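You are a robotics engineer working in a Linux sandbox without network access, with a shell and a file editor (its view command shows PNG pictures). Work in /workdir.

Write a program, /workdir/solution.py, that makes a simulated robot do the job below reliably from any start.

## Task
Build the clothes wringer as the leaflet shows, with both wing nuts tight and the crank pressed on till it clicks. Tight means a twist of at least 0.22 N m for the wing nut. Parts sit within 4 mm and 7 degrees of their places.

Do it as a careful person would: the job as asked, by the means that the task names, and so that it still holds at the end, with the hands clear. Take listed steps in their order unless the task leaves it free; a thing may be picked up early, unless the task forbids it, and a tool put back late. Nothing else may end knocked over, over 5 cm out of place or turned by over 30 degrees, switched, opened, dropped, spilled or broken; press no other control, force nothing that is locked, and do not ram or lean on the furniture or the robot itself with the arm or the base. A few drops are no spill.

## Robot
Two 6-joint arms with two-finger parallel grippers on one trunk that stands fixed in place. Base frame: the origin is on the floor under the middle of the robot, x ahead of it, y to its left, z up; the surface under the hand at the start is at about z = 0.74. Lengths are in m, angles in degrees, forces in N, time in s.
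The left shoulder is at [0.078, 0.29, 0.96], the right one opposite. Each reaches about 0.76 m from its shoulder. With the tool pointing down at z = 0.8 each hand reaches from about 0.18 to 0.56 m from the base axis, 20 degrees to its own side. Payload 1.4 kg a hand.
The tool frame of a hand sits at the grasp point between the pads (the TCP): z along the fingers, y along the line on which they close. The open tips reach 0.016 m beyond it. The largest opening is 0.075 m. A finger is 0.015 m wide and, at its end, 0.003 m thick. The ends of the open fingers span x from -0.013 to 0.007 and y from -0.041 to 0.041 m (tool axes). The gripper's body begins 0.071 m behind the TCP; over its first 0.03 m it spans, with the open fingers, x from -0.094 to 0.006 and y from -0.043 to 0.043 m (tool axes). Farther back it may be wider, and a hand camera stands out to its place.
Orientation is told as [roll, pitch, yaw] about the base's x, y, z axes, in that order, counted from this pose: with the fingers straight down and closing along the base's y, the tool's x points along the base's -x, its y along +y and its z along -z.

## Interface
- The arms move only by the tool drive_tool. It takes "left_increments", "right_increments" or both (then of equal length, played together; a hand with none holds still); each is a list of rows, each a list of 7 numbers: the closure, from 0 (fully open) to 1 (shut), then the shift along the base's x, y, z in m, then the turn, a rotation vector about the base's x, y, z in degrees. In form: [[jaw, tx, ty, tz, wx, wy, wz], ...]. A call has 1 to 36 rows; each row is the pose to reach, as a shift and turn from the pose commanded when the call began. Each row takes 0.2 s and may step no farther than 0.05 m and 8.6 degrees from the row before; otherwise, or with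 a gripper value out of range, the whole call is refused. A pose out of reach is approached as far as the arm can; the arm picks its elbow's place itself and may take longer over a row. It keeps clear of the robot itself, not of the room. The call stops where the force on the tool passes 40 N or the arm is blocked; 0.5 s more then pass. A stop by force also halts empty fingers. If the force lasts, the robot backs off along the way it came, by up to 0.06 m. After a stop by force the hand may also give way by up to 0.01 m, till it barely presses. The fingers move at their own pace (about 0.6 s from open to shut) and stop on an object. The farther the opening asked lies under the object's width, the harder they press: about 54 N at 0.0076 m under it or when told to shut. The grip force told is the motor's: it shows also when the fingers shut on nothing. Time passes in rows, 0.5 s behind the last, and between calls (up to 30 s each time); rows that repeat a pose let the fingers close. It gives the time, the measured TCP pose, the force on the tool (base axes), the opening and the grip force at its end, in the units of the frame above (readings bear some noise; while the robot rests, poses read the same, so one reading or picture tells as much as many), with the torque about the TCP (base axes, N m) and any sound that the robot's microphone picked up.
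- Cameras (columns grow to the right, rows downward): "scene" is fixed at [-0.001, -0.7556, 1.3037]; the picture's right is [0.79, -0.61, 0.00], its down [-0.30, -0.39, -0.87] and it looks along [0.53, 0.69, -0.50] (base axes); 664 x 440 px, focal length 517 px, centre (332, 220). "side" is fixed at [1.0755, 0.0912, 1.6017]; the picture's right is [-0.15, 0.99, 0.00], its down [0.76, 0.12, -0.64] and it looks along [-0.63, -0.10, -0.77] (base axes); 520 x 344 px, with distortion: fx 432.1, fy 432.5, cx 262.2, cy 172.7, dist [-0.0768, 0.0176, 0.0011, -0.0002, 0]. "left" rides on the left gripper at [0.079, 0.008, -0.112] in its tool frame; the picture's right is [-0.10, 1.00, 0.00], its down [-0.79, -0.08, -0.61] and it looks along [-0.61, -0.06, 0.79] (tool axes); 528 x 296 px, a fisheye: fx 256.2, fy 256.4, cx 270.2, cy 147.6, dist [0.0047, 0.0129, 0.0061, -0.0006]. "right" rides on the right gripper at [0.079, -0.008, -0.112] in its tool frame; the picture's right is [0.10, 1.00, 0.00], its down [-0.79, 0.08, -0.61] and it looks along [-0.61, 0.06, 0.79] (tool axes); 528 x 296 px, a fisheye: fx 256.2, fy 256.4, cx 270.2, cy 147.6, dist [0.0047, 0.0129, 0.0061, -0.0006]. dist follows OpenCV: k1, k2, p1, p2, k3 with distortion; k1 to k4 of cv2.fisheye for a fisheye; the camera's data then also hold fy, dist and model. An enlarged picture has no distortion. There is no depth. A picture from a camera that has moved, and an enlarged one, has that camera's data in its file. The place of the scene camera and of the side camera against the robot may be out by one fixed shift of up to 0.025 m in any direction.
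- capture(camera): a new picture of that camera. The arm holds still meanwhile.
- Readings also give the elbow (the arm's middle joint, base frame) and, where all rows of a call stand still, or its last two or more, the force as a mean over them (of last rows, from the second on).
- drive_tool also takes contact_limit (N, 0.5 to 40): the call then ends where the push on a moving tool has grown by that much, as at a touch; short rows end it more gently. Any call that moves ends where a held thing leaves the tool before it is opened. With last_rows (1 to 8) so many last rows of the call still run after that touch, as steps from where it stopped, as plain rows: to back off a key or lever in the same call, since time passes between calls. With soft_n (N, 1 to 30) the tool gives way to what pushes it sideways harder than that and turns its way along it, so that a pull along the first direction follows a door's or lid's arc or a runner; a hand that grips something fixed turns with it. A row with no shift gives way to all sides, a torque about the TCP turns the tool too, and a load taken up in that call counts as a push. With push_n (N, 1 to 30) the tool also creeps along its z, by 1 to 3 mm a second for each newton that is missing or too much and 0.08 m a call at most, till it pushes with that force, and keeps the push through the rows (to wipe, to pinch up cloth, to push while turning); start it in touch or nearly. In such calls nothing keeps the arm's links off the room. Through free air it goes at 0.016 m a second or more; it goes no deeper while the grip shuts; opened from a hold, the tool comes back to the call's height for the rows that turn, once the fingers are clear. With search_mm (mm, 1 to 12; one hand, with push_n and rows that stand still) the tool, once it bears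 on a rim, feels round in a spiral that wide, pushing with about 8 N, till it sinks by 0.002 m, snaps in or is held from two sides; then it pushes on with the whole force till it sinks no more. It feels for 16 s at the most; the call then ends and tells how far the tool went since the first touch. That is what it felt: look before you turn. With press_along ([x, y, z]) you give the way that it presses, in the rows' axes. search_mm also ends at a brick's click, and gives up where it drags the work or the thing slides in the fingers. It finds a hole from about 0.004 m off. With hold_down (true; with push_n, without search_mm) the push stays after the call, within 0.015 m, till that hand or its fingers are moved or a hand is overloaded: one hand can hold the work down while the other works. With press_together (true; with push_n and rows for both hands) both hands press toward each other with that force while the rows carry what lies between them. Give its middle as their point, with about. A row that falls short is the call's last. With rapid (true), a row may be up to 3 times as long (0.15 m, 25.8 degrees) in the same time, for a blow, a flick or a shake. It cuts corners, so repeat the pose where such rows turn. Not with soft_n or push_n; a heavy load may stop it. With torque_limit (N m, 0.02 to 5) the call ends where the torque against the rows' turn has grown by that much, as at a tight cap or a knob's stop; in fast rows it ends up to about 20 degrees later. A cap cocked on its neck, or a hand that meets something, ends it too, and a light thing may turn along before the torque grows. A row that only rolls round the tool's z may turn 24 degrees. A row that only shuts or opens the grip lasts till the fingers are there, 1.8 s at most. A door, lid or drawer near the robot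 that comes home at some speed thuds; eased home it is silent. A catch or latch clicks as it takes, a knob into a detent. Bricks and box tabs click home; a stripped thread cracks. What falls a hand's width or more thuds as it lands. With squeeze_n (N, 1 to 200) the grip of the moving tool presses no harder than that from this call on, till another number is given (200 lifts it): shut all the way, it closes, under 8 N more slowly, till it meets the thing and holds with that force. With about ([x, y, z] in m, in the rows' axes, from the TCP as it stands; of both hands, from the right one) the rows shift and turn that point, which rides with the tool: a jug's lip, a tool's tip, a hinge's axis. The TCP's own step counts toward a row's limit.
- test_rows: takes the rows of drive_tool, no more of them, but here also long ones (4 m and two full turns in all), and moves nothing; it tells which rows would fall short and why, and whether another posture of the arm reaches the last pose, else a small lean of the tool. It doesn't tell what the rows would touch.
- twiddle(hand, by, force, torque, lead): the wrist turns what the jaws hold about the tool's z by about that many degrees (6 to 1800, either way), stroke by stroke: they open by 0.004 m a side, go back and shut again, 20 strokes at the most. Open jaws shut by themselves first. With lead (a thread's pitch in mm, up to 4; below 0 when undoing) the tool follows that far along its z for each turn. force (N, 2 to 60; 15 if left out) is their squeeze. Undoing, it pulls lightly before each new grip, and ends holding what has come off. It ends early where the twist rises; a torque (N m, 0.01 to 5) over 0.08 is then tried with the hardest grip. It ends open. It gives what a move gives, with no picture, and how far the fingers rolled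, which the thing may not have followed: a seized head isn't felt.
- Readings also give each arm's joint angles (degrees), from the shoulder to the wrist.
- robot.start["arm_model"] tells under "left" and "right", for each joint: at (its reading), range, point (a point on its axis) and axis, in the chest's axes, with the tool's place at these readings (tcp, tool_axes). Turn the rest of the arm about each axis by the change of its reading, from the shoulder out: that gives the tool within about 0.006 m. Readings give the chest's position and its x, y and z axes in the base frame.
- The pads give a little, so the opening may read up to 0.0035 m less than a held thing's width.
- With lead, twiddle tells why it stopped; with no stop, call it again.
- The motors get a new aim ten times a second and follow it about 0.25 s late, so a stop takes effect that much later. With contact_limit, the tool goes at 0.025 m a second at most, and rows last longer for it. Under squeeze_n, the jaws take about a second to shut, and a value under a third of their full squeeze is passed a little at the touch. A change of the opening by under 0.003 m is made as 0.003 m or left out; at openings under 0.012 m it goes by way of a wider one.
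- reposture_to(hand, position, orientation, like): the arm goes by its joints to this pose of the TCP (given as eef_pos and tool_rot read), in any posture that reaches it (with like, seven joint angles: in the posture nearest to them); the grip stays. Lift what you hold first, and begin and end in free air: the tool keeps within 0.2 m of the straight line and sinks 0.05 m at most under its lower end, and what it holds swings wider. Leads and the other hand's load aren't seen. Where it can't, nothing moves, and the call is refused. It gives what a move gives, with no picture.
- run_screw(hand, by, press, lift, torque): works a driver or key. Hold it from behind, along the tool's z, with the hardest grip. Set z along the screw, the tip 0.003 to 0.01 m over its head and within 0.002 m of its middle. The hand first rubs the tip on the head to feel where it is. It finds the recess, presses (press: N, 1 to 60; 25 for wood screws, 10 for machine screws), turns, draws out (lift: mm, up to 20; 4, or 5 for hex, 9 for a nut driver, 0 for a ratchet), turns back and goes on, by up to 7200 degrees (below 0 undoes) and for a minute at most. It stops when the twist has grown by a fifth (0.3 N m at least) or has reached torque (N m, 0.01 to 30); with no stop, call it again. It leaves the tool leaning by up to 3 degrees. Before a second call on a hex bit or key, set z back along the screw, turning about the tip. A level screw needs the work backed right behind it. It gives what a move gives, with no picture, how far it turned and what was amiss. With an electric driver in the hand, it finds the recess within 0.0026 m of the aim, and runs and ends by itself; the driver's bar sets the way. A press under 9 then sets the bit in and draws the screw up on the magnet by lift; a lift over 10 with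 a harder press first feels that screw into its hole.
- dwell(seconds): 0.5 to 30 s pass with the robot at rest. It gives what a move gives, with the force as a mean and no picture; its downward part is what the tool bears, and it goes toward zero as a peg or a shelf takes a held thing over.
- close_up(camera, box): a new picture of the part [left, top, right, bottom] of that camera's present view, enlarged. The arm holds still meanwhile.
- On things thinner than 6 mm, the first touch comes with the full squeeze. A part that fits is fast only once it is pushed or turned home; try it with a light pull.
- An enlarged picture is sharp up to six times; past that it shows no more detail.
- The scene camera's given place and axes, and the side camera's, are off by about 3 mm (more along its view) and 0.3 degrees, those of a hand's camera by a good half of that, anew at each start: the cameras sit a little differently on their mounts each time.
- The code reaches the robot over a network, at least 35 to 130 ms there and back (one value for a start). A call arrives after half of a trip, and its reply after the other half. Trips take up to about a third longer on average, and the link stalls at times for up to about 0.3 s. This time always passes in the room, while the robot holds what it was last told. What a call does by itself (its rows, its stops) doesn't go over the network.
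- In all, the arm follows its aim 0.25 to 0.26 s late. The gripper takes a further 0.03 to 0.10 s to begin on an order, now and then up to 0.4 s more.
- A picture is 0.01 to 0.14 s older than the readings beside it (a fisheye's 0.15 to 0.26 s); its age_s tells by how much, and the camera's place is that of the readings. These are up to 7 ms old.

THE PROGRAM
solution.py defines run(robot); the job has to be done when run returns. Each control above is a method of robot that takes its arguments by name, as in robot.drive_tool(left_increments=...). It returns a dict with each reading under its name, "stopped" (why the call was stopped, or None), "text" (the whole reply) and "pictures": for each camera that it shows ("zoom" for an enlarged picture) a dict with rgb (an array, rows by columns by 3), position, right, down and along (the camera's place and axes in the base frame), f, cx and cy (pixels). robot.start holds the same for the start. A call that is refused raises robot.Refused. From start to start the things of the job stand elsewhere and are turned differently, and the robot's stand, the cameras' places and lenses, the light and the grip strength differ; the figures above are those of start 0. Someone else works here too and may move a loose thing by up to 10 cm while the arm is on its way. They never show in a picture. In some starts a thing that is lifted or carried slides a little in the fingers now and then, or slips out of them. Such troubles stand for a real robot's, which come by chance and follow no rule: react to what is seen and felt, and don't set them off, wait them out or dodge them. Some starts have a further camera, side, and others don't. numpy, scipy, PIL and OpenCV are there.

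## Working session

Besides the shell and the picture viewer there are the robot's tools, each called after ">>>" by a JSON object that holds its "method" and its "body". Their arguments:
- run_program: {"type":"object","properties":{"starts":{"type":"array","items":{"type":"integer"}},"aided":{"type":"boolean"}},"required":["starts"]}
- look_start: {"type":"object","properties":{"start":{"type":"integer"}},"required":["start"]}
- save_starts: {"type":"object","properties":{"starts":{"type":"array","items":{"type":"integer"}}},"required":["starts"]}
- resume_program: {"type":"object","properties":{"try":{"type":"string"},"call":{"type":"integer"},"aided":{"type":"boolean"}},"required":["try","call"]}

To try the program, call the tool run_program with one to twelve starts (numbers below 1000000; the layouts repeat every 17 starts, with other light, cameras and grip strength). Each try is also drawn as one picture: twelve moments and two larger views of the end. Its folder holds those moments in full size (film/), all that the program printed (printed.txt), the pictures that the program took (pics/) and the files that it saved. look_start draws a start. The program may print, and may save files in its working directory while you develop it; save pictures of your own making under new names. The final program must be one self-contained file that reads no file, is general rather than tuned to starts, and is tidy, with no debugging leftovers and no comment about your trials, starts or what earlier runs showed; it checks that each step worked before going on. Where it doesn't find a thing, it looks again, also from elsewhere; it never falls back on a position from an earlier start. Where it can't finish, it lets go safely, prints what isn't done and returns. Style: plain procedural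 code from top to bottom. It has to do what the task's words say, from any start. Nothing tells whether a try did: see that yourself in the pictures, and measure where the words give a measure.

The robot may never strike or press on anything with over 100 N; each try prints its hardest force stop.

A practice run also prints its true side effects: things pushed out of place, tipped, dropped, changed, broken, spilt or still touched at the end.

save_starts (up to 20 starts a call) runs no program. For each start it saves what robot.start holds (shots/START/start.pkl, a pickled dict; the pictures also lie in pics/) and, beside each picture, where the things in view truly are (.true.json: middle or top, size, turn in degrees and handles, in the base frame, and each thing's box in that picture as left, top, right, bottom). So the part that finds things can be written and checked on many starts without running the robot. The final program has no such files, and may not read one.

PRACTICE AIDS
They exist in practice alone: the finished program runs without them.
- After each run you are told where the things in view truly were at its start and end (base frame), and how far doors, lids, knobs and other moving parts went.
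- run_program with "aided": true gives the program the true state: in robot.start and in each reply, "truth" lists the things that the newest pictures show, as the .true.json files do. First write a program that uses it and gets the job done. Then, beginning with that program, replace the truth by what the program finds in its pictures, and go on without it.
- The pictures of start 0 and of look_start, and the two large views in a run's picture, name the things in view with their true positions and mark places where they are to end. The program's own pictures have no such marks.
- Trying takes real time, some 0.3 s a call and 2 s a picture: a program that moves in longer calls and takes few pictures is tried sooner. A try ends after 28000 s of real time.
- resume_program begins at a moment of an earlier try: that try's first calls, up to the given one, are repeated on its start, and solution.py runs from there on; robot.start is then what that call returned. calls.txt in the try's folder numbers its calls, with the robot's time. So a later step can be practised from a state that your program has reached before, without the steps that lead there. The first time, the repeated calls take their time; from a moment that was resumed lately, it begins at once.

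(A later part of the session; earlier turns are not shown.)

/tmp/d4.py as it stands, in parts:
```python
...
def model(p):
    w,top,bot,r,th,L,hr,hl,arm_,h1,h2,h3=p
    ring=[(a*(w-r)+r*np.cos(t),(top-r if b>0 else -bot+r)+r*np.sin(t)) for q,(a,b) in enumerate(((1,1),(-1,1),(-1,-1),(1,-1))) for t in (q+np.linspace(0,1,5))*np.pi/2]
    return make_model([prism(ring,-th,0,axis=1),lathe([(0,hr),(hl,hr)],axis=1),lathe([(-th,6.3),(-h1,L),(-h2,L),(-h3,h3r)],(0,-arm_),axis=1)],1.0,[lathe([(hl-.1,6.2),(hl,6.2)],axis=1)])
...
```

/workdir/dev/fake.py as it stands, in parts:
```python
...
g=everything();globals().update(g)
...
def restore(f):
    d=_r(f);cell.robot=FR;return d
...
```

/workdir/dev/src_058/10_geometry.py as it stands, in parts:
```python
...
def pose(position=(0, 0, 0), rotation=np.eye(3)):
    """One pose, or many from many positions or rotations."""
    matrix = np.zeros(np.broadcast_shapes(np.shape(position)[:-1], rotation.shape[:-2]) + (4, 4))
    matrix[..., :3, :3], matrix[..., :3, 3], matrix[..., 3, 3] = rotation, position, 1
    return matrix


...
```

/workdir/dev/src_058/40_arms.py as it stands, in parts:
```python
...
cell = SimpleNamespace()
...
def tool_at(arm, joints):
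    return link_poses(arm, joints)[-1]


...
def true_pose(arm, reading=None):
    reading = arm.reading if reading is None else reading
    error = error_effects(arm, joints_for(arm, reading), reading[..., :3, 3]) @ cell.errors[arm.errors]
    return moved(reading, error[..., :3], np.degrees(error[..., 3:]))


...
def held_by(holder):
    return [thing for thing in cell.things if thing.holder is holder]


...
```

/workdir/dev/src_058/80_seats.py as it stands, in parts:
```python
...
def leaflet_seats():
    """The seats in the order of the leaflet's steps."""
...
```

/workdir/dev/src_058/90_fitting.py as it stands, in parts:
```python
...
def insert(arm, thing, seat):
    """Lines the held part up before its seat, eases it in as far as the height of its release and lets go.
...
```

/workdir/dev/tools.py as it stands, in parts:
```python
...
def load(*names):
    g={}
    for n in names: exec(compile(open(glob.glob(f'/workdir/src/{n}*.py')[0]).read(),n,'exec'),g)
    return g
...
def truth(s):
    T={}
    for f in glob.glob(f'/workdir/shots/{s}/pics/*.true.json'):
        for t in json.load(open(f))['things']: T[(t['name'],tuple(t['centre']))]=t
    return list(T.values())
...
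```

View /workdir/v/s.png

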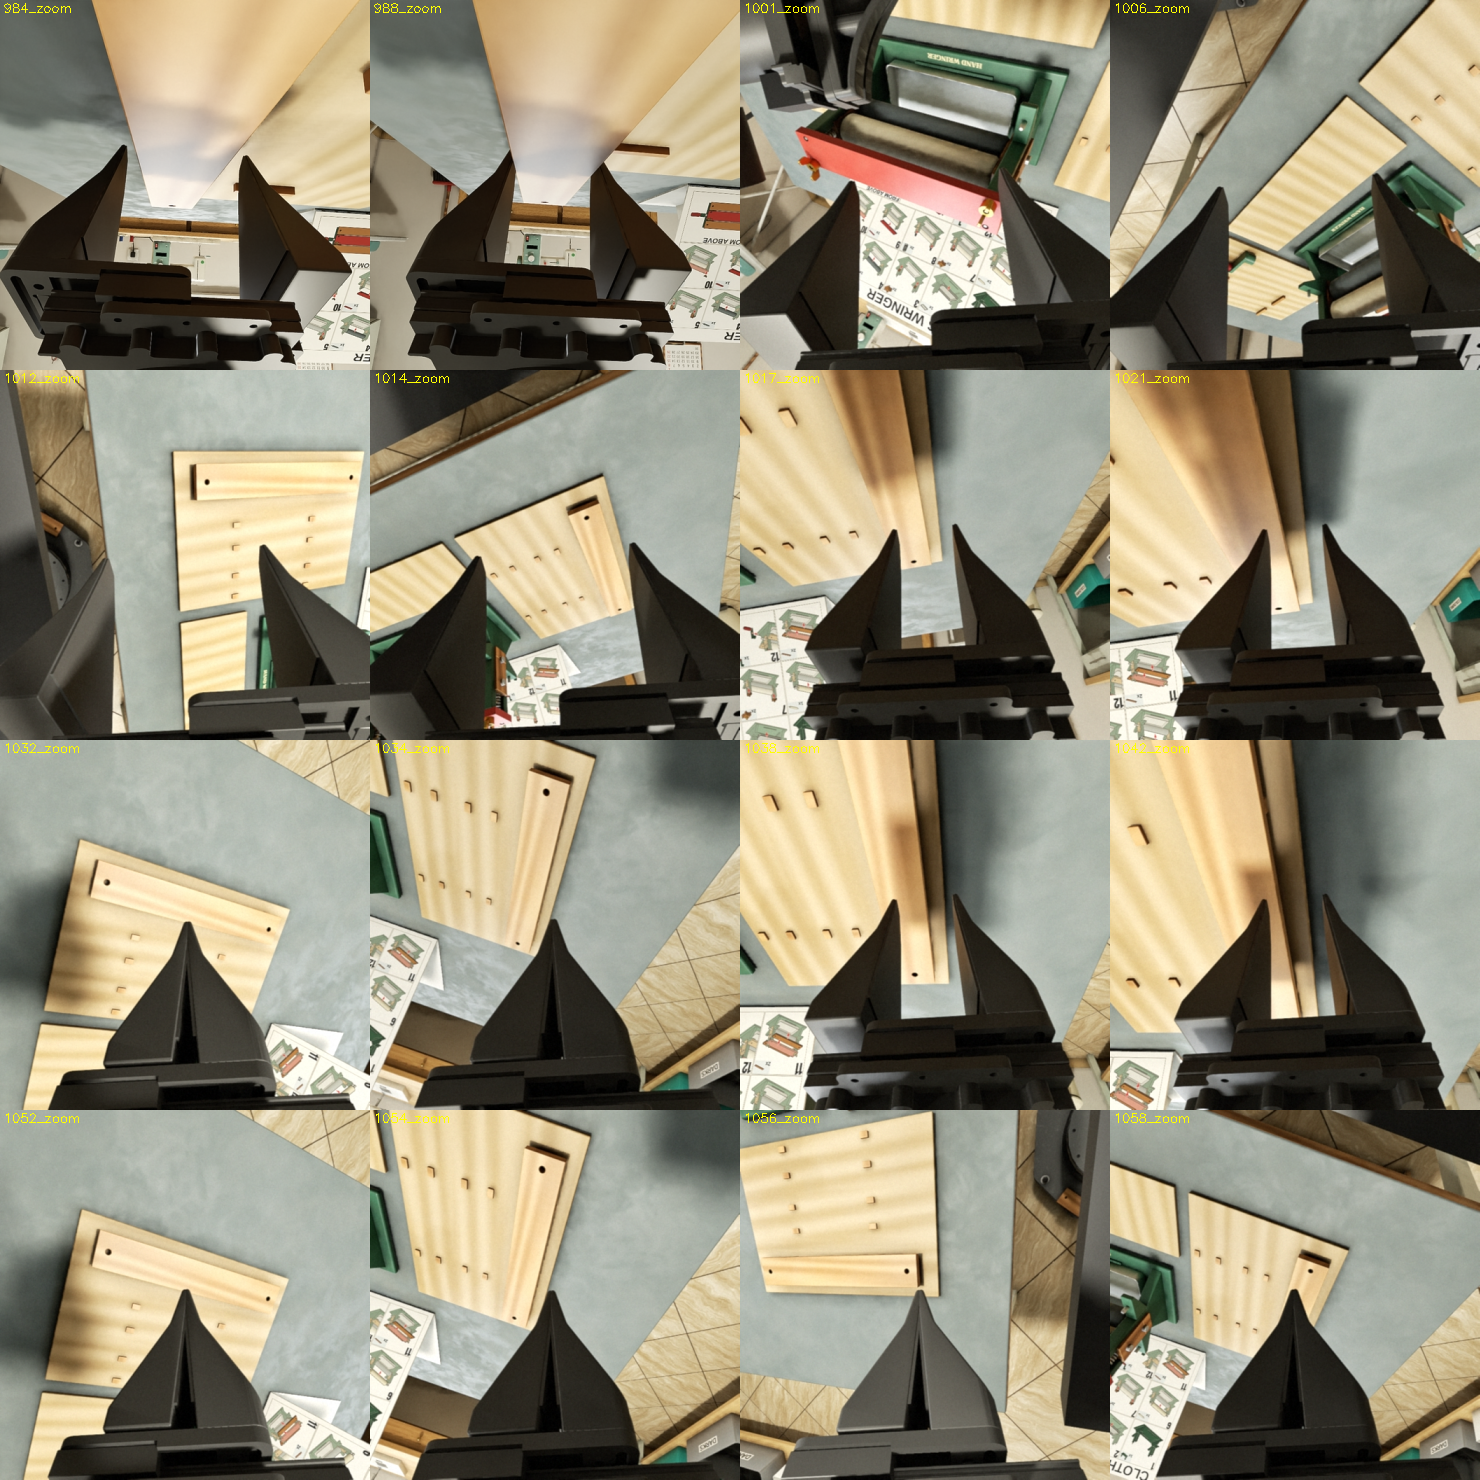

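```bash
cd /workdir; cat src/50_motion.py; cat dev/dry.sh; cat dev/fake.py | head -70; ls runs/058_start130/film
```

```text
# ---------------------------------------------------------------- moving

def follow_play(arm, commands):
    """Keeps track of the side of its play on which each joint will lie after these commands."""
    motor = arm.joints
    for joints in joints_for(arm, np.array(commands)) - arm.sag:
        step = motor.clip(joints - LAG - 0.1, joints + LAG + 0.1) - motor
        motor, arm.play = motor + step, (arm.play + step / PLAY).clip(-1, 1)


def yielding(arm, joints, points, force):
    """By how many degrees the soft joints give way, in each of many postures, when a point of the hand pushes with a force."""
    links = link_poses(arm, joints)
    links[6] = links[6] @ pose(-TCP_ASIDE * X)
    torques = [(link[:, :3, :3] @ axis * np.cross(points - link[:, :3, 3], force)).sum(1) for link, axis in zip(links[1:], AXES)]
    return np.transpose(torques) / STIFFNESS


def braced(arm, commands):
    """The commands, changed by as much as the joints give way under the load that the hand bears or is to exert."""
    tools = np.array(commands)
    joints = joints_for(arm, tools)
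    loads = [(apply(thing.pose, thing.model.centre), thing.borne * Z) for thing in held_by(arm)]
    loads += [(0 * Z, HAND_WEIGHT * Z)] + arm.thrusts
    joints = joints + sum(yielding(arm, joints, apply(tools, point[None])[:, 0], force) for point, force in loads)
    return list(tool_at(arm, joints.clip(JOINT_LOW - 1, JOINT_HIGH + 1)))


def drive(arm, commands, pace=0.04, **options):
    """Leads the arm through commanded poses, at most pace (m) a row. Returns why it was stopped, if it was."""
    follow_play(arm, commands)
    path, corners = [], braced(arm, commands)
    for start, end in zip([arm.sent] + corners, corners):
        length, angle = gap(start, end)
        count = int(max(length / pace, angle / min(7.5, 400 * pace))) + 1
        path += [blend(start, end, step / count) for step in range(1, count + 1)]
    while path:
        count = next((n for n, place in enumerate(path) if n == 36 or gap(place, arm.sent)[1] > 95), len(path))
        closure = float(np.clip(1 - arm.opening / OPENING, 0, 1))
        rows = [[closure, *np.concatenate(difference(place, arm.sent)).tolist()] for place in path[:count]]
        reply = cell.robot.drive_tool(**{arm.name + '_increments': rows}, **options)
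        take_readings(reply)
        if reply['stopped']:
            for either in cell.arms:
                either.command, either.sent, either.thrusts = either.reading, either.reading, []
            return reply['stopped']
        if 'out of reach' in reply['text']:
            arm.command = tool_at(arm, arm.joints + arm.sag)
            arm.sent = braced(arm, [arm.command])[0]
            return 'a pose was out of reach'
        arm.sent, path = path[count - 1], path[count:]
    arm.command = commands[-1]
    return None


def drive_freely(arm, commands, pace=0.04):
    stopped = drive(arm, commands, pace)
    if stopped:
        raise RuntimeError(f'the {arm.name} arm was stopped: {stopped}')


def set_jaws(arm, opening, **options):
    arm.opening = min(opening, OPENING)
    drive(arm, [arm.command], **options)


def joint_line(start, end, step=5):
    return np.linspace(start, end, int(np.abs(end - start).max() / step) + 2)[1:]


def leading(arm, postures):
    """Commands that lead each joint by its sag and by the lag that its friction gives, and the joints' last ways."""
    ways = np.zeros(6)
    last, commands = arm.joints, []
    lead = joints_for(arm, arm.command) - arm.joints
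    for joints in postures:
        moving = np.abs(joints - last) > 0.15
        ways, last = np.where(moving, np.sign(joints - last), ways), np.where(moving, joints, last)
        commands.append(tool_at(arm, joints + np.where(ways == 0, lead, arm.sag + ways * LAG)))
    return commands, ways


def learn_sag(arm, missed):
    """Takes over most of what the joints missed, but little of a miss so wide that something must have been in the way."""
    arm.sag = arm.sag + 0.7 * missed / max(1, gap(tool_at(arm, arm.joints + missed), arm.reading)[0] / 0.008, np.abs(missed).max() / 5)


def limit_sag(arm):
    """A large sag only holds for the posture in which it was learnt."""
    arm.sag = arm.sag / max(1, np.abs(arm.sag).max())


def follow(arm, postures, pace=0.04):
    """Moves through joint postures in free air."""
    commands, ways = leading(arm, postures)
    drive_freely(arm, commands + commands[-1:], pace)
    if gap(arm.reading, tool_at(arm, postures[-1]))[0] > 0.02:
        relax(arm)
        raise RuntimeError(f'the {arm.name} arm fell short of its goal')
    learn_sag(arm, np.abs(ways) * (postures[-1] - arm.joints))


def glide(arm, *targets, pace=0.02):
    """Moves the tool along straight lines through true poses."""
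    start, postures = arm.reading, []
    for target in targets:
        end = reading_for(arm, target)
        length, angle = gap(start, end)
        count = int(max(length / pace, angle / 6)) + 1
        postures += [joints_for(arm, blend(start, end, step / count)) for step in range(1, count + 1)]
        start = end
    follow(arm, postures, 1.5 * pace)


def work(arm, targets, pace=0.04, **options):
    """Moves the tool through true poses while it is in touch with something. Returns why it was stopped, if it was."""
    return drive(arm, leading(arm, [joints_for(arm, reading_for(arm, target)) for target in targets])[0], pace, **options)


def relax(arm):
    """Takes the push off the tool where it stands."""
    arm.thrusts = []
    limit_sag(arm)
    drive(arm, [tool_at(arm, (arm.joints + arm.sag).clip(JOINT_LOW, JOINT_HIGH))] * 2, 0.01)


def settle(arm, target, way=-Z, run_up=0.014):
    """Brings the tool to a true pose with a slow run-up along the way.

    The joints stick, slip and have play. They only come to rest alike if they always arrive from the same side.
    """
    wanted = reading_for(arm, target)
    run = joints_for(arm, wanted) - joints_for(arm, shifted(wanted, -run_up * way))
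    ways = np.where(np.abs(run) > 0.1, np.sign(run), (1, 1, 1, 1, -1, -1))
    play, arm.play = arm.play, ways
    joints = joints_for(arm, reading_for(arm, target))
    arm.play = play
    run = ways * np.maximum(np.abs(run), 2 * PLAY + 0.25)
    aim = joints + arm.sag + ways * LAG
    start = aim - run - 2 * ways * LAG
    drive_freely(arm, [tool_at(arm, posture) for posture in (start, start, *(aim - share * run for share in (0.7, 0.45, 0.25, 0.1, 0, 0)))])
    learn_sag(arm, joints - arm.joints)


def surroundings(arm, but=()):
    """The bodies that the arm must keep clear of."""
    things = [thing for thing in cell.things if thing.holder is not arm and not any(thing is other for other in but)]
    return bodies_of(things) + cell.fixtures + arm_bodies(other_arm(arm))


def height_of(movers, places):
    """The height of the movers' lowest corner at each place."""
    corners = np.vstack([apply(offset, model.corners) for model, offset in movers])
    return (places[:, 2, :3] @ corners.T).min(1) + places[:, 2, 3]


def room_over_stand(links):
    """The forearm's clearance from the robot's own platform, whose model is drawn a little large."""
    return clearance([(FOREARM, np.eye(4))], links[3], [(STAND, np.eye(4))], 0.02) + 5 * MM


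def room_along(arm, postures, width=None):
    """The clearance of the arm, with what it holds, at each of the postures. The robot keeps a wrist well off the other forearm."""
    links = link_poses(arm, np.array(postures))
    tools = true_pose(arm, links[6])
    movers = gripper(arm.width if width is None else width) + [(thing.model, thing.pose) for thing in held_by(arm)]
    obstacles, other = surroundings(arm), arm_bodies(other_arm(arm))
    cap, berth = 0.025, 0.015
    return np.minimum.reduce([clearance(movers, tools, obstacles, cap), height_of(movers, tools) - cell.table - 8 * MM,
                              clearance([(WRIST, np.eye(4))], links[4], obstacles, cap),
                              clearance([(WRIST, np.eye(4))], links[4], other[5:], cap + berth) - berth,
                              clearance([(FOREARM, np.eye(4))], links[3], other, cap),
                              room_over_stand(links)])


def wind_out(arm, reading):
    """Postures that lead from a pose toward the open space before the robot, each step to where there is most room."""
    steps, run = 0.016 * unit(np.delete(block(*[(-1, 0, 1)] * 3), 13, axis=0)), []
    way = unit((0.27, reading[1, 3] / 2 + 0.1 * arm.side, 1.1) - reading[:3, 3])
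    for _ in range(20):
        postures = joints_for(arm, shifted(reading, steps))
        merits = 10 * np.log(room_along(arm, postures).clip(0, 0.02) + 2 * MM) + leeway(postures).clip(None, 3) + 250 * steps @ way
        reading = shifted(reading, steps[merits.argmax()])
        run.append(postures[merits.argmax()])
    return np.array(run)


def ways_off(arm, reading, winding):
    """Runs of postures that lead from a pose into more open space: straight, upward after a step aside, or winding."""
    back = -reading[:3, 2]
    homeward = unit((arm.foot - reading[:3, 3]) * (1, 1, 0))
    shifts = (0.04 * Z, 0.05 * back, 0.1 * Z, 0.07 * (Z + homeward), 0.11 * back, 0.18 * Z, 0.05 * Z - 0.12 * X,
              0.1 * Z - 0.18 * X, 0.15 * Z + 0.1 * homeward, 0.25 * Z + 0.1 * homeward, 0.12 * Z + 0.2 * homeward)
    paths = [np.outer((0.25, 0.5, 0.75, 1), shift) for shift in shifts]
    paths += [step + np.outer((0, 0.05, 0.1, 0.15), Z) for step in (0.03 * X, -0.03 * X, 0.04 * back)]
    runs = [joints_for(arm, shifted(reading, path)) for path in paths]
    if winding:
        wound = wind_out(arm, reading)
        runs += [wound[:count] for count in (4, 8, 14, 20)]
    return [[]] + [list(run) for run in runs if leeway(run).min() > -3]


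def route(arm, goal, worst=150):
    """The joint postures of a short and roomy way to a true pose, or None if all ways are worse than allowed."""
    start, end = arm.joints, joints_for(arm, reading_for(arm, goal))
    if leeway(end) < -4:
        return None
    ends = tool_at(arm, np.array([start, end]))
    tight = room_along(arm, [start, end])
    marks = np.array([(0, 0, 0), (0.05, 0, -0.06), (-0.05, 0.04, -0.06)])

    def lines(corners):
        return np.vstack([joint_line(a, b, 2.0) for a, b in zip(corners, corners[1:])])

    def length(corners):
        return np.abs(np.diff(corners, axis=0)[:, :4]).max(1).sum()

    def narrowness(corners, every=1):
        """A cost for passing near things, other than by leaving or entering the two ends."""
        if len(corners) == 1:
            return 0.0
        postures = lines(corners)[::-every]
        away = np.linalg.norm(apply(tool_at(arm, postures), marks)[:, None] - apply(ends, marks), axis=3).max(2)
        room = room_along(arm, postures)
        least = room[room < (np.minimum(tight, 0.012) - 2.5 * MM + np.maximum(0.12 * away, 0.3 * away - 0.006)).min(1)].min(initial=0.02)
        return 1 / max(least + 2 * MM, 1e-9) - 1 / 0.022

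    outs = [(run, narrowness(run)) for run in ([start] + run for run in ways_off(arm, ends[0], worst > 200))]
    ins = [(run, narrowness(run)) for run in (run[::-1] + [end] for run in ways_off(arm, ends[1], worst > 200))]
    plans = []
    for out, leaving in outs:
        for into, entering in ins:
            middle = (out[-1] + into[0]) / 2
            raised = np.r_[middle[0], -15, 80, 85, middle[4:]]
            for via in ([], [(middle + raised) / 2], [raised]):
                plans.append((length(out + via + into) + leaving + entering + 10 * len(via), out, via, into))
    best, limit = None, length([start, end]) + worst
    for cost, out, via, into in sorted(plans, key=lambda plan: plan[0]):
        crossing = [out[-1], *via, into[0]]
        if cost < limit and cost + narrowness(crossing, 6) < limit and cost + narrowness(crossing) < limit:
            best, limit = out + via + into, cost + narrowness(crossing)
    return None if best is None else lines(best)


def travel(arm, goal, postures=None):
    """Moves along a route, the slower the less room it has."""
    for worst in (90, 1500):
        postures = route(arm, goal, worst) if postures is None else postures
    if postures is None:
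        raise RuntimeError(f'no clear way for the {arm.name} arm')
    limit_sag(arm)
    postures = np.vstack([arm.joints, postures])
    points = tool_at(arm, postures)
    steps = np.array([max(length / 0.035, angle / 6.5) for length, angle in map(gap, points, points[1:])])
    room = minimum_filter1d(room_along(arm, postures), 4)[1:]
    times = np.r_[0, np.cumsum(steps / np.interp(room, (0.003, 0.012, 0.024), (0.16, 0.33, 1)))]
    moments = np.linspace(0, times[-1], int(times[-1]) + 2)[1:]
    follow(arm, np.column_stack([np.interp(moments, times, column) for column in postures.T]), 0.048)


def rest_pose(arm):
    return tool_pose((0.27, 0.42 * arm.side, 1.05), 20, 25 * arm.side)


def park(arm):
    """Brings the arm to its rest, and before it the other one if that is in the way."""
    if gap(true_pose(arm), rest_pose(arm))[0] > 0.04:
        postures = route(arm, rest_pose(arm), 120)
        postures = route(arm, rest_pose(arm), 300) if postures is None else postures
        if postures is None and gap(true_pose(other_arm(arm)), rest_pose(other_arm(arm)))[0] > 0.04:
            travel(other_arm(arm), rest_pose(other_arm(arm)))
        travel(arm, rest_pose(arm), postures)
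#!/bin/bash
# dry.sh a b S1 S2 : dry runs of two layouts
export OMP_NUM_THREADS=1 OPENBLAS_NUM_THREADS=1; a=$1; b=$2; shift; shift
for s in "$@"; do python3 -u /workdir/dev/fake.py $s $a $b > /tmp/f$s.txt 2>&1 & done; wait
for s in "$@"; do echo "--- $s"; grep -v -E " M | settle|took|ended|sits|push|==" /tmp/f$s.txt | cut -c1-120 | sed -E 's/ +/ /g; s/\[ /[/g'; tail -1 /tmp/f$s.txt; done
# fake.py CKFILE [first last] : kinematic dry run of the planner from a checkpoint
import sys;sys.path.insert(0,'/workdir/dev')
from tools import *
g=everything();globals().update(g)
def f_drive(arm,commands,pace=.04,**o):
    motor=arm.joints;n=0
    for a,b in zip([arm.command]+list(commands),commands):
        l,an=gap(a,b);n+=int(max(l/pace,an/min(7.5,400*pace)))+1
    for j in joints_for(arm,np.array(commands))-arm.sag: motor=motor.clip(j-LAG,j+LAG)
    follow_play(arm,commands);arm.command=commands[-1]
    if leeway(motor)<-1: log('  !! leeway',motor)
    arm.joints=motor;arm.reading=tool_at(arm,motor);arm.width=arm.opening if arm.opening>0 else FK.width
    DEV.calls+=1;DEV.t+=.2*n+.7
FK=SimpleNamespace(width=0)
g['drive']=f_drive
def f_snap(arm,*a): DEV.calls+=1;DEV.t+=.5;return SimpleNamespace(arm=arm)
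g['find_spin']=g['find_side']=lambda *a:None;g['snap']=f_snap;g['observe']=lambda *a,**k:True;g['checkpoint']=lambda t:log('==',t,f'cpu {time.process_time():.0f}')
g['more_hooks']()
_t=g['take']
def f_take(arm,thing,grip,*a,**k): FK.width=grip.widths[0];return _t(arm,thing,grip,*a,**k)
g['take']=f_take
FR=SimpleNamespace(Refused=ZeroDivisionError)
def f_tighten(seat): seat.done=True
g['tighten']=lambda s:None;g['sits']=lambda *a:True;g['slide_on']=lambda *a:True;g['push']=lambda *a:setattr(cell,'sounds','snap'*(a[0].side<0)) or True;g['regain_frame']=lambda:None;g['start_thread']=lambda *a:True
_r=restore
def restore(f):
    d=_r(f);cell.robot=FR;return d
if __name__=='__main__':
    f=sys.argv[1];f=f if '/' in f else f'/workdir/ck/{f}.pkl'
    restore(f);cell.seats=leaflet_seats()
    a,b=(map(int,sys.argv[2:4]) if len(sys.argv)>3 else (0,17))
    for k,seat in enumerate(cell.seats[:b]):
        if k<a:
            th=[t for t in held_by(None) if t.kind==seat.kind][0];th.holder,th.pose,seat.part=cell.frame,seat.place,th;seat.done=True
        else:
            try: g['fill'](seat)
            except Exception: traceback.print_exc(limit=-3,file=sys.stdout);dump(dict(cell=vars(cell)),'/tmp/fail.pkl');break
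00_0s.png
01_47s.png
02_141s.png
03_221s.png
04_350s.png
05_542s.png
06_830s.png
07_1031s.png
08_1274s.png
09_1571s.png
10_1941s.png
11_2356s.png
```

```bash
cd /workdir; ls ck; cat dev/tools.py | head -60; cat > dev/carry.py <<'E'
# carry.py S a b : dry run, logs where held things are carried
import sys;sys.path.insert(0,'/workdir/dev')
import fake
from fake import *
_f=g['follow']
def f_follow(arm,postures,pace=.04):
    for th in held_by(arm):
        P=(true_pose(arm,tool_at(arm,np.array(postures)))@th.pose)@np.r_[th.model.centre,1]
        if len(P)>8:
            x=P[:,0]-cell.frame.pose[0,3]
            print(f'CARRY {th.kind:15s} {arm.name:5s} rows {len(P):3d} from {np.round(P[0,:3],2)} to {np.round(P[-1,:3],2)} minx-rel {x.min():.2f} maxz {P[:,2].max():.2f} rows<-.22: {(x<-.22).sum()} <-.26: {(x<-.26).sum()}', 'r21',np.round(P[min(20,len(P)-1),:3],2))
    return _f(arm,postures,pace)
g['follow']=f_follow
f=f'/workdir/ck/{sys.argv[1]}.pkl'
restore(f);cell.seats=leaflet_seats();print('CARRY frame',np.round(cell.frame.pose[:3,3],3))
a,b=map(int,sys.argv[2:4])
for k,seat in enumerate(cell.seats[:b]):
    if k<a:
        th=[t for t in held_by(None) if t.kind==seat.kind][0];th.holder,th.pose,seat.part=cell.frame,seat.place,th;seat.done=True
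    else:
        try: g['fill'](seat)
        except Exception: traceback.print_exc(limit=-3,file=sys.stdout);break
E
python3 - <<'E'
import json,glob
for s in range(17):
    t=json.load(open(glob.glob(f'/workdir/shots/{s}/pics/*scene*.true.json')[0]))
    t=t if isinstance(t,list) else t.get('things',t)
    print(s,[ (x['name'],x.get('middle')) for x in t if 'frame' in x['name'] or 'table' in x['name'] or 'bench' in x['name']])
E
```

```text
0.pkl
15.pkl
2.pkl
6.pkl
7.pkl
8.pkl
9.pkl
import sys,os,json,glob,pickle,time
def load(*names):
    g={}
    for n in names: exec(compile(open(glob.glob(f'/workdir/src/{n}*.py')[0]).read(),n,'exec'),g)
    return g
import numpy as np,cv2
def pic(run,n):
    f=glob.glob('/workdir/runs/%03d_*/pics/%03d_*.png'%(run,n))[0]
    d=json.load(open(f[:-3]+'json'));d['rgb']=cv2.imread(f)[:,:,::-1].copy();return d
def overlay(G,view,bodies,scale=1.5,screens=(),cols=((0,255,255),(255,0,255),(0,0,255),(255,255,0)),text=''):
    im=cv2.resize(view.rgb[:,:,::-1],None,fx=scale,fy=scale,interpolation=cv2.INTER_CUBIC)
    for k,(m,p) in enumerate(bodies):
        i=G['visible_edges'](view,m,p,list(screens)+[b for j,b in enumerate(bodies) if j!=k],most=3000)
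        px=(G['project'](view,G['apply'](p,m.points[i]))+.5)*scale-.5
        for u,v in px: cv2.circle(im,(int(u*16),int(v*16)),12,cols[k%len(cols)],-1,cv2.LINE_AA,4)
    cv2.putText(im,text,(3,14),0,.5,(0,255,0),1)
    return im
def tile(ims,n,out='/workdir/v/s.png'):
    H=max(i.shape[0] for i in ims);W=max(i.shape[1] for i in ims)
    ims=[cv2.copyMakeBorder(i,0,H-i.shape[0],0,W-i.shape[1],0) for i in ims]
    while len(ims)%n: ims.append(np.zeros_like(ims[0]))
    cv2.imwrite(out,np.vstack([np.hstack(ims[i:i+n]) for i in range(0,len(ims),n)]))
def truth(s):
    T={}
    for f in glob.glob(f'/workdir/shots/{s}/pics/*.true.json'):
        for t in json.load(open(f))['things']: T[(t['name'],tuple(t['centre']))]=t
    return list(T.values())
def everything():
    g={}
    for f in sorted(glob.glob('/workdir/src/*.py'))+['/workdir/dev/hook.py','/workdir/dev/hook2.py']: exec(compile(open(f).read(),f,'exec'),g)
    return g
def rundir(r): return sorted(glob.glob('/workdir/runs/%s*'%r))[-1]
0 [('wringer frame', None)]
1 [('wringer frame', None)]
2 [('wringer frame', None)]
3 [('wringer frame', None)]
4 [('wringer frame', None)]
5 [('wringer frame', None)]
6 [('wringer frame', None)]
7 [('wringer frame', None)]
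8 [('wringer frame', None)]
9 [('wringer frame', None)]
10 [('wringer frame', None)]
11 [('wringer frame', None)]
12 [('wringer frame', None)]
13 [('wringer frame', None)]
14 [('wringer frame', None)]
15 [('wringer frame', None)]
16 [('wringer frame', None)]
```

```bash
cd /workdir; python3 - <<'E'
import sys;sys.path.insert(0,'dev')
from tools import *
for s in range(17):
    print(s,[t['centre'] for t in truth(s) if 'frame' in t['name']], end='; ')
E
export OMP_NUM_THREADS=1 OPENBLAS_NUM_THREADS=1; time (for s in 9 15; do python3 -u dev/carry.py $s 0 17 > /tmp/c$s.txt 2>&1 & done; wait); grep -h CARRY /tmp/c9.txt /tmp/c15.txt | cut -c7-170; ls runs/*/st 2>/dev/null | head -40
```

```text
0 [[0.555, 0.01, 0.843]]; 1 [[0.555, -0.04, 0.843]]; 2 [[0.605, 0.06, 0.843]]; 3 [[0.555, 0.01, 0.843]]; 4 [[0.555, -0.09, 0.843]]; 5 [[0.455, 0.01, 0.843]]; 6 [[0.505, -0.09, 0.843]]; 7 [[0.605, -0.04, 0.843]]; 8 [[0.555, 0.11, 0.843]]; 9 [[0.455, -0.04, 0.843]]; 10 [[0.505, 0.06, 0.843]]; 11 [[0.555, -0.09, 0.843]]; 12 [[0.505, -0.04, 0.843]]; 13 [[0.505, -0.04, 0.843]]; 14 [[0.455, 0.11, 0.843]]; 15 [[0.505, -0.09, 0.843]]; 16 [[0.555, 0.11, 0.843]]; frame [ 0.45 -0.03  0.74]
drip pan        right rows  29 from [ 0.42 -0.27  0.84] to [ 0.44 -0.03  0.8 ] minx-rel -0.15 maxz 1.02 rows<-.22: 0 <-.26: 0 r21 [ 0.32 -0.03  0.93]
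bottom bearing  left  rows  34 from [ 0.22 -0.03  0.83] to [0.45 0.09 0.95] minx-rel -0.23 maxz 1.05 rows<-.22: 2 <-.26: 0 r21 [0.39 0.06 0.98]
bottom bearing  left  rows  11 from [ 0.33 -0.07  0.8 ] to [ 0.25 -0.05  0.78] minx-rel -0.22 maxz 0.84 rows<-.22: 0 <-.26: 0 r21 [ 0.25 -0.05  0.78]
bottom bearing  right rows  25 from [ 0.28 -0.05  0.8 ] to [ 0.45 -0.16  0.95] minx-rel -0.17 maxz 0.98 rows<-.22: 0 <-.26: 0 r21 [ 0.42 -0.16  0.98]
grey roller     left  rows  29 from [0.38 0.18 0.85] to [ 0.45 -0.05  0.96] minx-rel -0.07 maxz 1.05 rows<-.22: 0 <-.26: 0 r21 [ 0.45 -0.02  1.03]
tall bearing    left  rows  15 from [0.31 0.11 0.84] to [0.45 0.09 0.97] minx-rel -0.14 maxz 1.02 rows<-.22: 0 <-.26: 0 r21 [0.45 0.09 0.97]
tall bearing    right rows  13 from [ 0.32 -0.18  0.84] to [ 0.45 -0.16  0.97] minx-rel -0.13 maxz 1.01 rows<-.22: 0 <-.26: 0 r21 [ 0.45 -0.16  0.97]
cream roller    left  rows  21 from [0.39 0.25 0.83] to [ 0.45 -0.03  0.96] minx-rel -0.06 maxz 1.01 rows<-.22: 0 <-.26: 0 r21 [ 0.45 -0.03  0.96]
pinned bearing  left  rows  17 from [ 0.34 -0.12  0.82] to [0.45 0.09 0.96] minx-rel -0.11 maxz 1.00 rows<-.22: 0 <-.26: 0 r21 [0.45 0.09 0.96]
pinned bearing  right rows  15 from [0.3  0.05 0.83] to [ 0.45 -0.16  0.96] minx-rel -0.14 maxz 1.00 rows<-.22: 0 <-.26: 0 r21 [ 0.45 -0.16  0.96]
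spring          left  rows  22 from [ 0.25 -0.11  0.81] to [0.45 0.09 0.94] minx-rel -0.20 maxz 0.98 rows<-.22: 0 <-.26: 0 r21 [0.45 0.09 0.95]
spring          right rows  25 from [0.2  0.02 0.8 ] to [ 0.45 -0.16  0.94] minx-rel -0.25 maxz 1.03 rows<-.22: 4 <-.26: 0 r21 [ 0.45 -0.16  0.97]
bridge          right rows  20 from [ 0.36 -0.37  0.83] to [ 0.45 -0.03  0.97] minx-rel -0.08 maxz 0.99 rows<-.22: 0 <-.26: 0 r21 [ 0.45 -0.03  0.97]
wing nut        right rows  35 from [ 0.24 -0.15  0.81] to [0.45 0.27 0.78] minx-rel -0.21 maxz 1.08 rows<-.22: 0 <-.26: 0 r21 [0.41 0.04 1.04]
wing nut        left  rows  16 from [0.44 0.25 0.81] to [0.42 0.09 0.97] minx-rel -0.08 maxz 1.04 rows<-.22: 0 <-.26: 0 r21 [0.42 0.09 0.97]
wing nut        right rows  30 from [0.25 0.09 0.82] to [ 0.5  -0.26  0.78] minx-rel -0.19 maxz 1.01 rows<-.22: 0 <-.26: 0 r21 [ 0.46 -0.21  0.96]
wing nut        right rows  17 from [ 0.5  -0.27  0.83] to [ 0.47 -0.16  0.97] minx-rel 0.02 maxz 0.98 rows<-.22: 0 <-.26: 0 r21 [ 0.47 -0.16  0.97]
feed board      right rows  17 from [ 0.39 -0.46  0.84] to [ 0.3  -0.1   1.01] minx-rel -0.15 maxz 1.01 rows<-.22: 0 <-.26: 0 r21 [ 0.3  -0.1   1.01]
feed board      left  rows  18 from [ 0.33 -0.09  1.01] to [ 0.5  -0.03  0.87] minx-rel -0.11 maxz 1.03 rows<-.22: 0 <-.26: 0 r21 [ 0.5  -0.03  0.87]
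feed board      left  rows  15 from [0.39 0.32 0.82] to [0.3  0.   1.01] minx-rel -0.15 maxz 1.01 rows<-.22: 0 <-.26: 0 r21 [0.3  0.   1.01]
feed board      right rows  17 from [ 0.31 -0.    1.  ] to [ 0.39 -0.03  0.87] minx-rel -0.14 maxz 1.00 rows<-.22: 0 <-.26: 0 r21 [ 0.39 -0.03  0.87]
crank           left  rows  20 from [ 0.26 -0.25  0.83] to [0.38 0.1  1.01] minx-rel -0.22 maxz 1.01 rows<-.22: 0 <-.26: 0 r21 [0.38 0.1  1.01]
crank           right rows  27 from [0.38 0.1  1.04] to [ 0.45 -0.26  0.8 ] minx-rel -0.09 maxz 1.11 rows<-.22: 0 <-.26: 0 r21 [ 0.36 -0.27  0.94]
frame [ 0.52 -0.09  0.74]
drip pan        right rows  32 from [ 0.51 -0.34  0.82] to [ 0.52 -0.09  0.79] minx-rel -0.16 maxz 1.02 rows<-.22: 0 <-.26: 0 r21 [ 0.36 -0.09  0.93]
bottom bearing  left  rows  20 from [ 0.41 -0.06  0.82] to [0.52 0.03 0.95] minx-rel -0.11 maxz 0.99 rows<-.22: 0 <-.26: 0 r21 [0.52 0.03 0.95]
bottom bearing  right rows  21 from [ 0.37 -0.13  0.81] to [ 0.52 -0.22  0.95] minx-rel -0.15 maxz 1.02 rows<-.22: 0 <-.26: 0 r21 [ 0.52 -0.22  0.95]
grey roller     left  rows  27 from [0.44 0.13 0.83] to [ 0.52 -0.11  0.96] minx-rel -0.12 maxz 1.06 rows<-.22: 0 <-.26: 0 r21 [ 0.53 -0.1   1.06]
tall bearing    right rows  30 from [0.37 0.06 0.84] to [0.52 0.03 0.97] minx-rel -0.15 maxz 1.00 rows<-.22: 0 <-.26: 0 r21 [0.47 0.04 0.99]
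tall bearing    right rows  13 from [ 0.39 -0.24  0.84] to [ 0.52 -0.22  0.97] minx-rel -0.13 maxz 0.99 rows<-.22: 0 <-.26: 0 r21 [ 0.52 -0.22  0.97]
cream roller    left  rows  18 from [0.46 0.2  0.84] to [ 0.52 -0.09  0.96] minx-rel -0.08 maxz 1.02 rows<-.22: 0 <-.26: 0 r21 [ 0.52 -0.09  0.96]
pinned bearing  left  rows  21 from [ 0.37 -0.17  0.82] to [0.52 0.03 0.96] minx-rel -0.15 maxz 0.99 rows<-.22: 0 <-.26: 0 r21 [0.52 0.03 0.96]
pinned bearing  right rows  16 from [ 0.4  -0.02  0.83] to [ 0.52 -0.22  0.96] minx-rel -0.11 maxz 1.02 rows<-.22: 0 <-.26: 0 r21 [ 0.52 -0.22  0.96]
spring          left  rows  20 from [ 0.3  -0.12  0.81] to [0.52 0.03 0.94] minx-rel -0.22 maxz 0.98 rows<-.22: 1 <-.26: 0 r21 [0.52 0.03 0.94]
spring          right rows  21 from [ 0.29 -0.03  0.8 ] to [ 0.52 -0.22  0.94] minx-rel -0.23 maxz 1.03 rows<-.22: 1 <-.26: 0 r21 [ 0.52 -0.22  0.94]
bridge          right rows  21 from [ 0.46 -0.44  0.84] to [ 0.52 -0.09  0.97] minx-rel -0.06 maxz 0.99 rows<-.22: 0 <-.26: 0 r21 [ 0.52 -0.09  0.97]
wing nut        left  rows  21 from [ 0.32 -0.21  0.83] to [0.5  0.03 0.97] minx-rel -0.20 maxz 1.00 rows<-.22: 0 <-.26: 0 r21 [0.5  0.03 0.97]
wing nut        right rows  15 from [0.32 0.02 0.83] to [ 0.54 -0.22  0.97] minx-rel -0.20 maxz 1.04 rows<-.22: 0 <-.26: 0 r21 [ 0.54 -0.22  0.97]
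feed board      right rows  23 from [ 0.46 -0.52  0.84] to [0.3  0.   0.89] minx-rel -0.22 maxz 1.02 rows<-.22: 0 <-.26: 0 r21 [0.3  0.   0.96]
feed board      left  rows  21 from [ 0.32 -0.01  0.91] to [ 0.58 -0.09  0.87] minx-rel -0.20 maxz 1.06 rows<-.22: 0 <-.26: 0 r21 [ 0.58 -0.09  0.87]
feed board      left  rows  18 from [0.44 0.29 0.83] to [ 0.3  -0.1   0.89] minx-rel -0.22 maxz 1.01 rows<-.22: 0 <-.26: 0 r21 [ 0.3  -0.1   0.89]
feed board      right rows  17 from [ 0.32 -0.09  0.9 ] to [ 0.46 -0.09  0.87] minx-rel -0.20 maxz 1.02 rows<-.22: 0 <-.26: 0 r21 [ 0.46 -0.09  0.87]
crank           right rows  21 from [ 0.34 -0.33  0.84] to [ 0.3  -0.    0.89] minx-rel -0.22 maxz 0.89 rows<-.22: 0 <-.26: 0 r21 [ 0.3  -0.    0.89]
crank           left  rows   9 from [0.3  0.01 0.89] to [0.3  0.1  0.89] minx-rel -0.22 maxz 0.90 rows<-.22: 8 <-.26: 0 r21 [0.3  0.1  0.89]
crank           right rows  32 from [0.29 0.08 0.91] to [ 0.52 -0.32  0.8 ] minx-rel -0.25 maxz 0.96 rows<-.22: 4 <-.26: 0 r21 [ 0.43 -0.25  0.94]
runs/056_start100/st:
0109.pkl
0110.pkl
0112.pkl
0114.pkl
0115.pkl
0117.pkl
0118.pkl
0120.pkl
0121.pkl
0125.pkl
0126.pkl
0128.pkl
0130.pkl
0131.pkl
0133.pkl
0134.pkl
0136.pkl
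0137.pkl
0140.pkl
0141.pkl
0144.pkl
0145.pkl
0147.pkl
0148.pkl
0151.pkl
0152.pkl
0156.pkl
0160.pkl
0162.pkl
0164.pkl
0169.pkl
0171.pkl
0172.pkl
0174.pkl
0175.pkl
0449.pkl
0450.pkl
0455.pkl
0457.pkl
real	5m37.069s
user	10m16.571s
sys	0m8.343s
```

```bash
cd /workdir; grep -n "start_thread\|thread" dev/hook*.py | head; grep -h -i "thread" runs/05[2-7]*/out.txt | head -20; grep -l "wing nut is not in its seat\|wing nut sits amiss\|wing nut does not go in" runs/0[45]*/out.txt; grep -h -B14 -A6 "thread" runs/057_start124/out.txt | cut -c1-190 | head -60
```

```text
dev/hook2.py:33:    _wrap('start_thread',None,lambda r,arm,*a:log(' caught',r,arm.force,arm.torque))
runs/042_start37/out.txt
runs/053_start97/out.txt
```

```bash
cd /workdir; cat src/60_sight.py | sed -n 1,185p; sed -n 270,280p src/65_search.py
```

```text
# ---------------------------------------------------------------- looking with the hands' cameras

GOOD_FIT = 0.42


def eye_of(arm):
    return apply(true_pose(arm), arm.mount[:3, 3])


def in_lens(arm, points, tools=None):
    """Where the hand's fisheye shows points, as the hand stands or at true poses, and how far within its picture that is."""
    local = apply(inverse((true_pose(arm) if tools is None else tools) @ arm.mount), points)
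    angles = np.arctan2(np.linalg.norm(local[..., :2], axis=-1), local[..., 2])
    pixels = (arm.lens['cx'], arm.lens['cy']) + arm.lens['f'] * angles[..., None] * unit(local[..., :2])
    return pixels, np.minimum(pixels, arm.lens['rgb'].shape[1::-1] - pixels).min(-1)


def snap(arm, point, radius):
    """An enlarged picture of what lies within the radius of a point."""
    distance = np.linalg.norm(point - eye_of(arm))
    half = np.clip(arm.lens['f'] * np.arctan2(radius, distance), 25, 145)
    middle = in_lens(arm, point)[0].clip(half, np.array(arm.lens['rgb'].shape[1::-1]) - half)
    box = [int(edge) for edge in (*(middle - half), *(middle + half))]
    view = make_view(cell.robot.close_up(camera=arm.name, box=box)['pictures']['zoom'])
    view.arm, view.reading, view.width, view.other_arm = arm, arm.reading, arm.width, arm_bodies(other_arm(arm))
    age_errors()
    update_view(view)
    return view


def update_view(view):
    tool = true_pose(view.arm, view.reading)
    view.pose = tool @ view.arm.mount
    view.screens = [(model, tool @ offset) for model, offset in gripper(view.width)[:3]] + view.other_arm + [(STAND, np.eye(4))]


def find_fingers(arm):
    """Corrects the camera's place on the hand from where it shows the fingers."""
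    view = snap(arm, apply(true_pose(arm), -0.015 * Z), 0.06)
    view.pose, view.screens = arm.mount, [(HAND, np.eye(4))]
    fit = refine([view], gripper(arm.width)[:2], arm.mount[:3, 3], spread_of(2 * MM, 0.15), (14, 8, 4, 3))
    if fit.score > 0.3:
        arm.mount = inverse(fit.motion) @ arm.mount


def effects_on(thing, pivot):
    """How the filter's errors shift a thing's point and turn the thing."""
    effects = np.zeros((6, len(cell.errors)))
    if cell.frame in (thing, thing.holder):
        effects[:, FRAME_ERRORS] = carried(cell.frame.pose, pivot)
    elif thing.holder is not None:
        effects[:, thing.holder.errors] = error_effects(thing.holder, thing.holder.joints, pivot)
    if thing is cell.subject:
        effects[:, SUBJECT_ERRORS] = carried(place_of(thing) @ pose(thing.model.centre), pivot)
    return effects


def doubt_against_frame(thing, pivot):
    effects = effects_on(thing, pivot) - effects_on(cell.frame, pivot)
    return effects @ cell.doubt @ effects.T


def take_up(thing, shift, degrees):
    """Makes the thing the subject, its pose in doubt by so much along and about the base's axes."""
    cell.subject = thing
    set_doubt(SUBJECT_ERRORS, spread_of(shift, degrees, place_of(thing)[:3, :3].T))


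def upset(thing):
    """What the filter's doubt grows by if the frame or the subject has slid on the table or between the pads, or been shifted."""
    extra, errors = np.zeros_like(cell.doubt), FRAME_ERRORS if thing is cell.frame else SUBJECT_ERRORS
    if thing.holder in cell.arms:
        extra[errors, errors] = spread_of((6 * MM, 0.5 * MM, 6 * MM), (1, 10, 1), thing.pose[:3, :3].T)
    elif thing.holder is None and thing.model.size > 0.1:
        extra[errors, errors] = spread_of((8 * MM, 8 * MM, 0.1 * MM), (0.02, 0.02, 2), thing.pose[:3, :3].T)
    else:
        extra[errors, errors] = spread_of(6 * MM, min(10, 0.3 / thing.model.size))
    return extra


def fit_in(view, thing, doubt):
    """Fits a thing to the view near its expected pose. The evidence weighs the edges met against the surprise.

    A roller's soft outline tells little of how it tips toward the camera, and a few of the frame's rounded edges little of its turn.
    """
    place = place_of(thing)
    screens = bodies_of(other for other in cell.things if other is not thing)
    shown = visible_edges(view, thing.model, place, screens)
    points = apply(place, thing.model.points[shown] if len(shown) else thing.model.centre[None])
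    pivot, levers = points.mean(0), np.sqrt(points.var(0).sum() - points.var(0)) + MM
    effects = effects_on(thing, pivot)
    effects[:, view.arm.errors] -= error_effects(view.arm, joints_for(view.arm, view.reading), pivot)
    expected = effects @ doubt @ effects.T
    fit = register(view, (thing.model, place), pivot, 2 * expected + spread_of(0.7 * MM, 0.3), screens)
    shift, spin = difference(fit.motion @ pose(pivot), pose(pivot))
    sight = view.pose[:3, 3] - pivot
    angles = 0.1 + 0.01 / thing.model.size + np.array([3, 3, 0]) * ('roller' in thing.kind)
    flaws = spread_of(np.linalg.norm(sight) * np.array([0.001, 0.001, 0.003]), angles, facing(unit(sight)))
    flaws[3:, 3:] += np.diag(0.6 * MM / levers) ** 2 * (thing is cell.frame)
    fit.twist, fit.effects, fit.doubt = np.r_[shift, np.radians(spin)], effects, doubt
    fit.weight = np.linalg.solve(np.eye(6) + fit.information @ (flaws + expected), fit.information)
    fit.evidence = fit.count * (fit.score - GOOD_FIT + 0.05 * (thing.kind == 'spring')) - fit.twist @ fit.weight @ fit.twist / 3
    return fit


def learn(view, fit):
    """Updates the filter, and the poses that it looks after, with a fit."""
    linked = fit.doubt @ fit.effects.T
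    cell.errors += linked @ fit.weight @ fit.twist
    cell.doubt = fit.doubt - linked @ fit.weight @ linked.T
    cell.doubt = (cell.doubt + cell.doubt.T) / 2
    for body, errors, centre in ((cell.frame, FRAME_ERRORS, 0), (cell.subject, SUBJECT_ERRORS, 1)):
        if body is not None:
            pivot, twist = pose(centre * body.model.centre), cell.errors[errors]
            body.pose = body.pose @ pivot @ pose(twist[:3], rot(np.degrees(twist[3:]))) @ inverse(pivot)
        cell.errors[errors] = 0
    cell.table = cell.frame.pose[2, 3]
    update_view(view)


def observe(view, thing, least=3, bold=True):
    """Measures the frame or the subject in the view, if bold also where it may have slid. Tells whether it was seen."""
    fit = fit_in(view, thing, cell.doubt)
    usual_score, usual_surprise = (0.47, 40) if thing is cell.frame else (0.62, 20)
    if bold and fit.count > 25 and (fit.score < usual_score or fit.twist @ fit.weight @ fit.twist > usual_surprise):
        bolder = fit_in(view, thing, cell.doubt + upset(thing))
        bolder.evidence -= 6 + 0.06 * bolder.count
        fit = max(fit, bolder, key=lambda fit: fit.evidence)
    if fit.evidence > least:
        learn(view, fit)
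    return fit.evidence > least


def directions(leans, bearings):
    """Unit vectors that lean from the vertical by so many degrees, toward each of the bearings."""
    return [rot(Z, bearing) @ rot(Y, lean) @ Z for lean in leans for bearing in bearings]


def facing(side):
    """A rotation whose z axis points against the side."""
    return Rotation.align_vectors([-side], [Z])[0].as_matrix()


def look_from(arm, points, distance, sides, costs=None, avoid=()):
    """Moves the camera to see one or more points from one of the sides, the cheaper or else the earlier the better.

    The distance may differ from side to side. Tells whether the camera got there.
    """
    points, tools, merits = np.atleast_2d(points), [], []
    eyes = points.mean(0) + np.reshape(distance, (-1, 1)) * sides
    for side, eye, cost in zip(sides, eyes, np.linspace(0, 15, len(sides)) if costs is None else costs):
        for raised in (15, 5):
            tools += list(pose(eye, rot(side, np.arange(0, 360, 20)) @ facing(side) @ rot(X, -raised)))
            merits += [raised / 3 - cost] * 18
    tools = np.array(tools) @ inverse(arm.mount)
    joints = postures_for(arm, tools)
    merits += leeway(joints).clip(None, 12) - np.abs(joints - arm.joints).max(1) / 20 - np.abs(joints[:, 5]) / 15
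    movers = gripper(arm.width) + [(thing.model, thing.pose) for thing in held_by(arm)]
    if len(points) > 1:
        masked = screened(movers[:3], arm.mount[:3, 3], apply(inverse(tools), points).reshape(-1, 3), 4 * MM)
        merits -= 15 * (masked.reshape(len(tools), -1) | (in_lens(arm, points, tools)[1] < 25)).sum(1)
    usable = np.flatnonzero((leeway(joints) > 2) & (height_of(movers, tools) > cell.table + 0.03))
    usable = usable[clearance(movers, tools[usable], surroundings(arm) + list(avoid), 0.025) > 0.02]
    for index in usable[np.argsort(-merits[usable])][:30 + len(sides) // 3]:
        apart = clearance(arm_bodies(arm, tools[index], arm.width), np.eye(4)[None], avoid, 0.025)[0]
        postures = route(arm, tools[index]) if min(apart, room_along(arm, joints[[index]])[0]) > 0.018 else None
        if postures is not None:
            travel(arm, tools[index], postures)
            return True
    return False


def blur_from(eye, point, thing, screens):
    """The 6 x 6 spread that a close picture of a point, taken from the eye, would leave in a thing's pose."""
    view = SimpleNamespace(pose=pose(eye, facing(unit(eye - point))), f=264 / 0.06 * np.linalg.norm(eye - point), cx=264, cy=264,
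                           rgb=np.empty((528, 528, 0)), screens=screens)
    place, information = place_of(thing), inverse(spread_of(0.02, 10))
    index = visible_edges(view, thing.model, place, bodies_of(other for other in cell.things if other is not thing), most=150)
    if len(index):
        points = apply(place, thing.model.points[index])
        slopes = edge_slopes(view, points, edge_pixels(view, points, thing.model.tangents[index] @ place[:3, :3].T)[1], point)
        information += slopes.T @ slopes / 20
    return inverse(information)
        accept(with_rollers_paired(finds))


def find_small_parts(views, kinds, toppled=False):
    known, finds = parts_known(), []
    for view in views:
        coarse, fine = masked_responses(view, 3, known), masked_responses(view, 2, bodies_of(cell.things))
        for spot in busy_spots(view, known, cell.table + 0.02) if any(map(lacking, kinds)) else ():
            if any(find.score > 0.62 and find.sightings > 1 and np.linalg.norm(find.middle - spot) < 0.02 for find in finds):
                continue
            for kind in filter(lacking, kinds):
```

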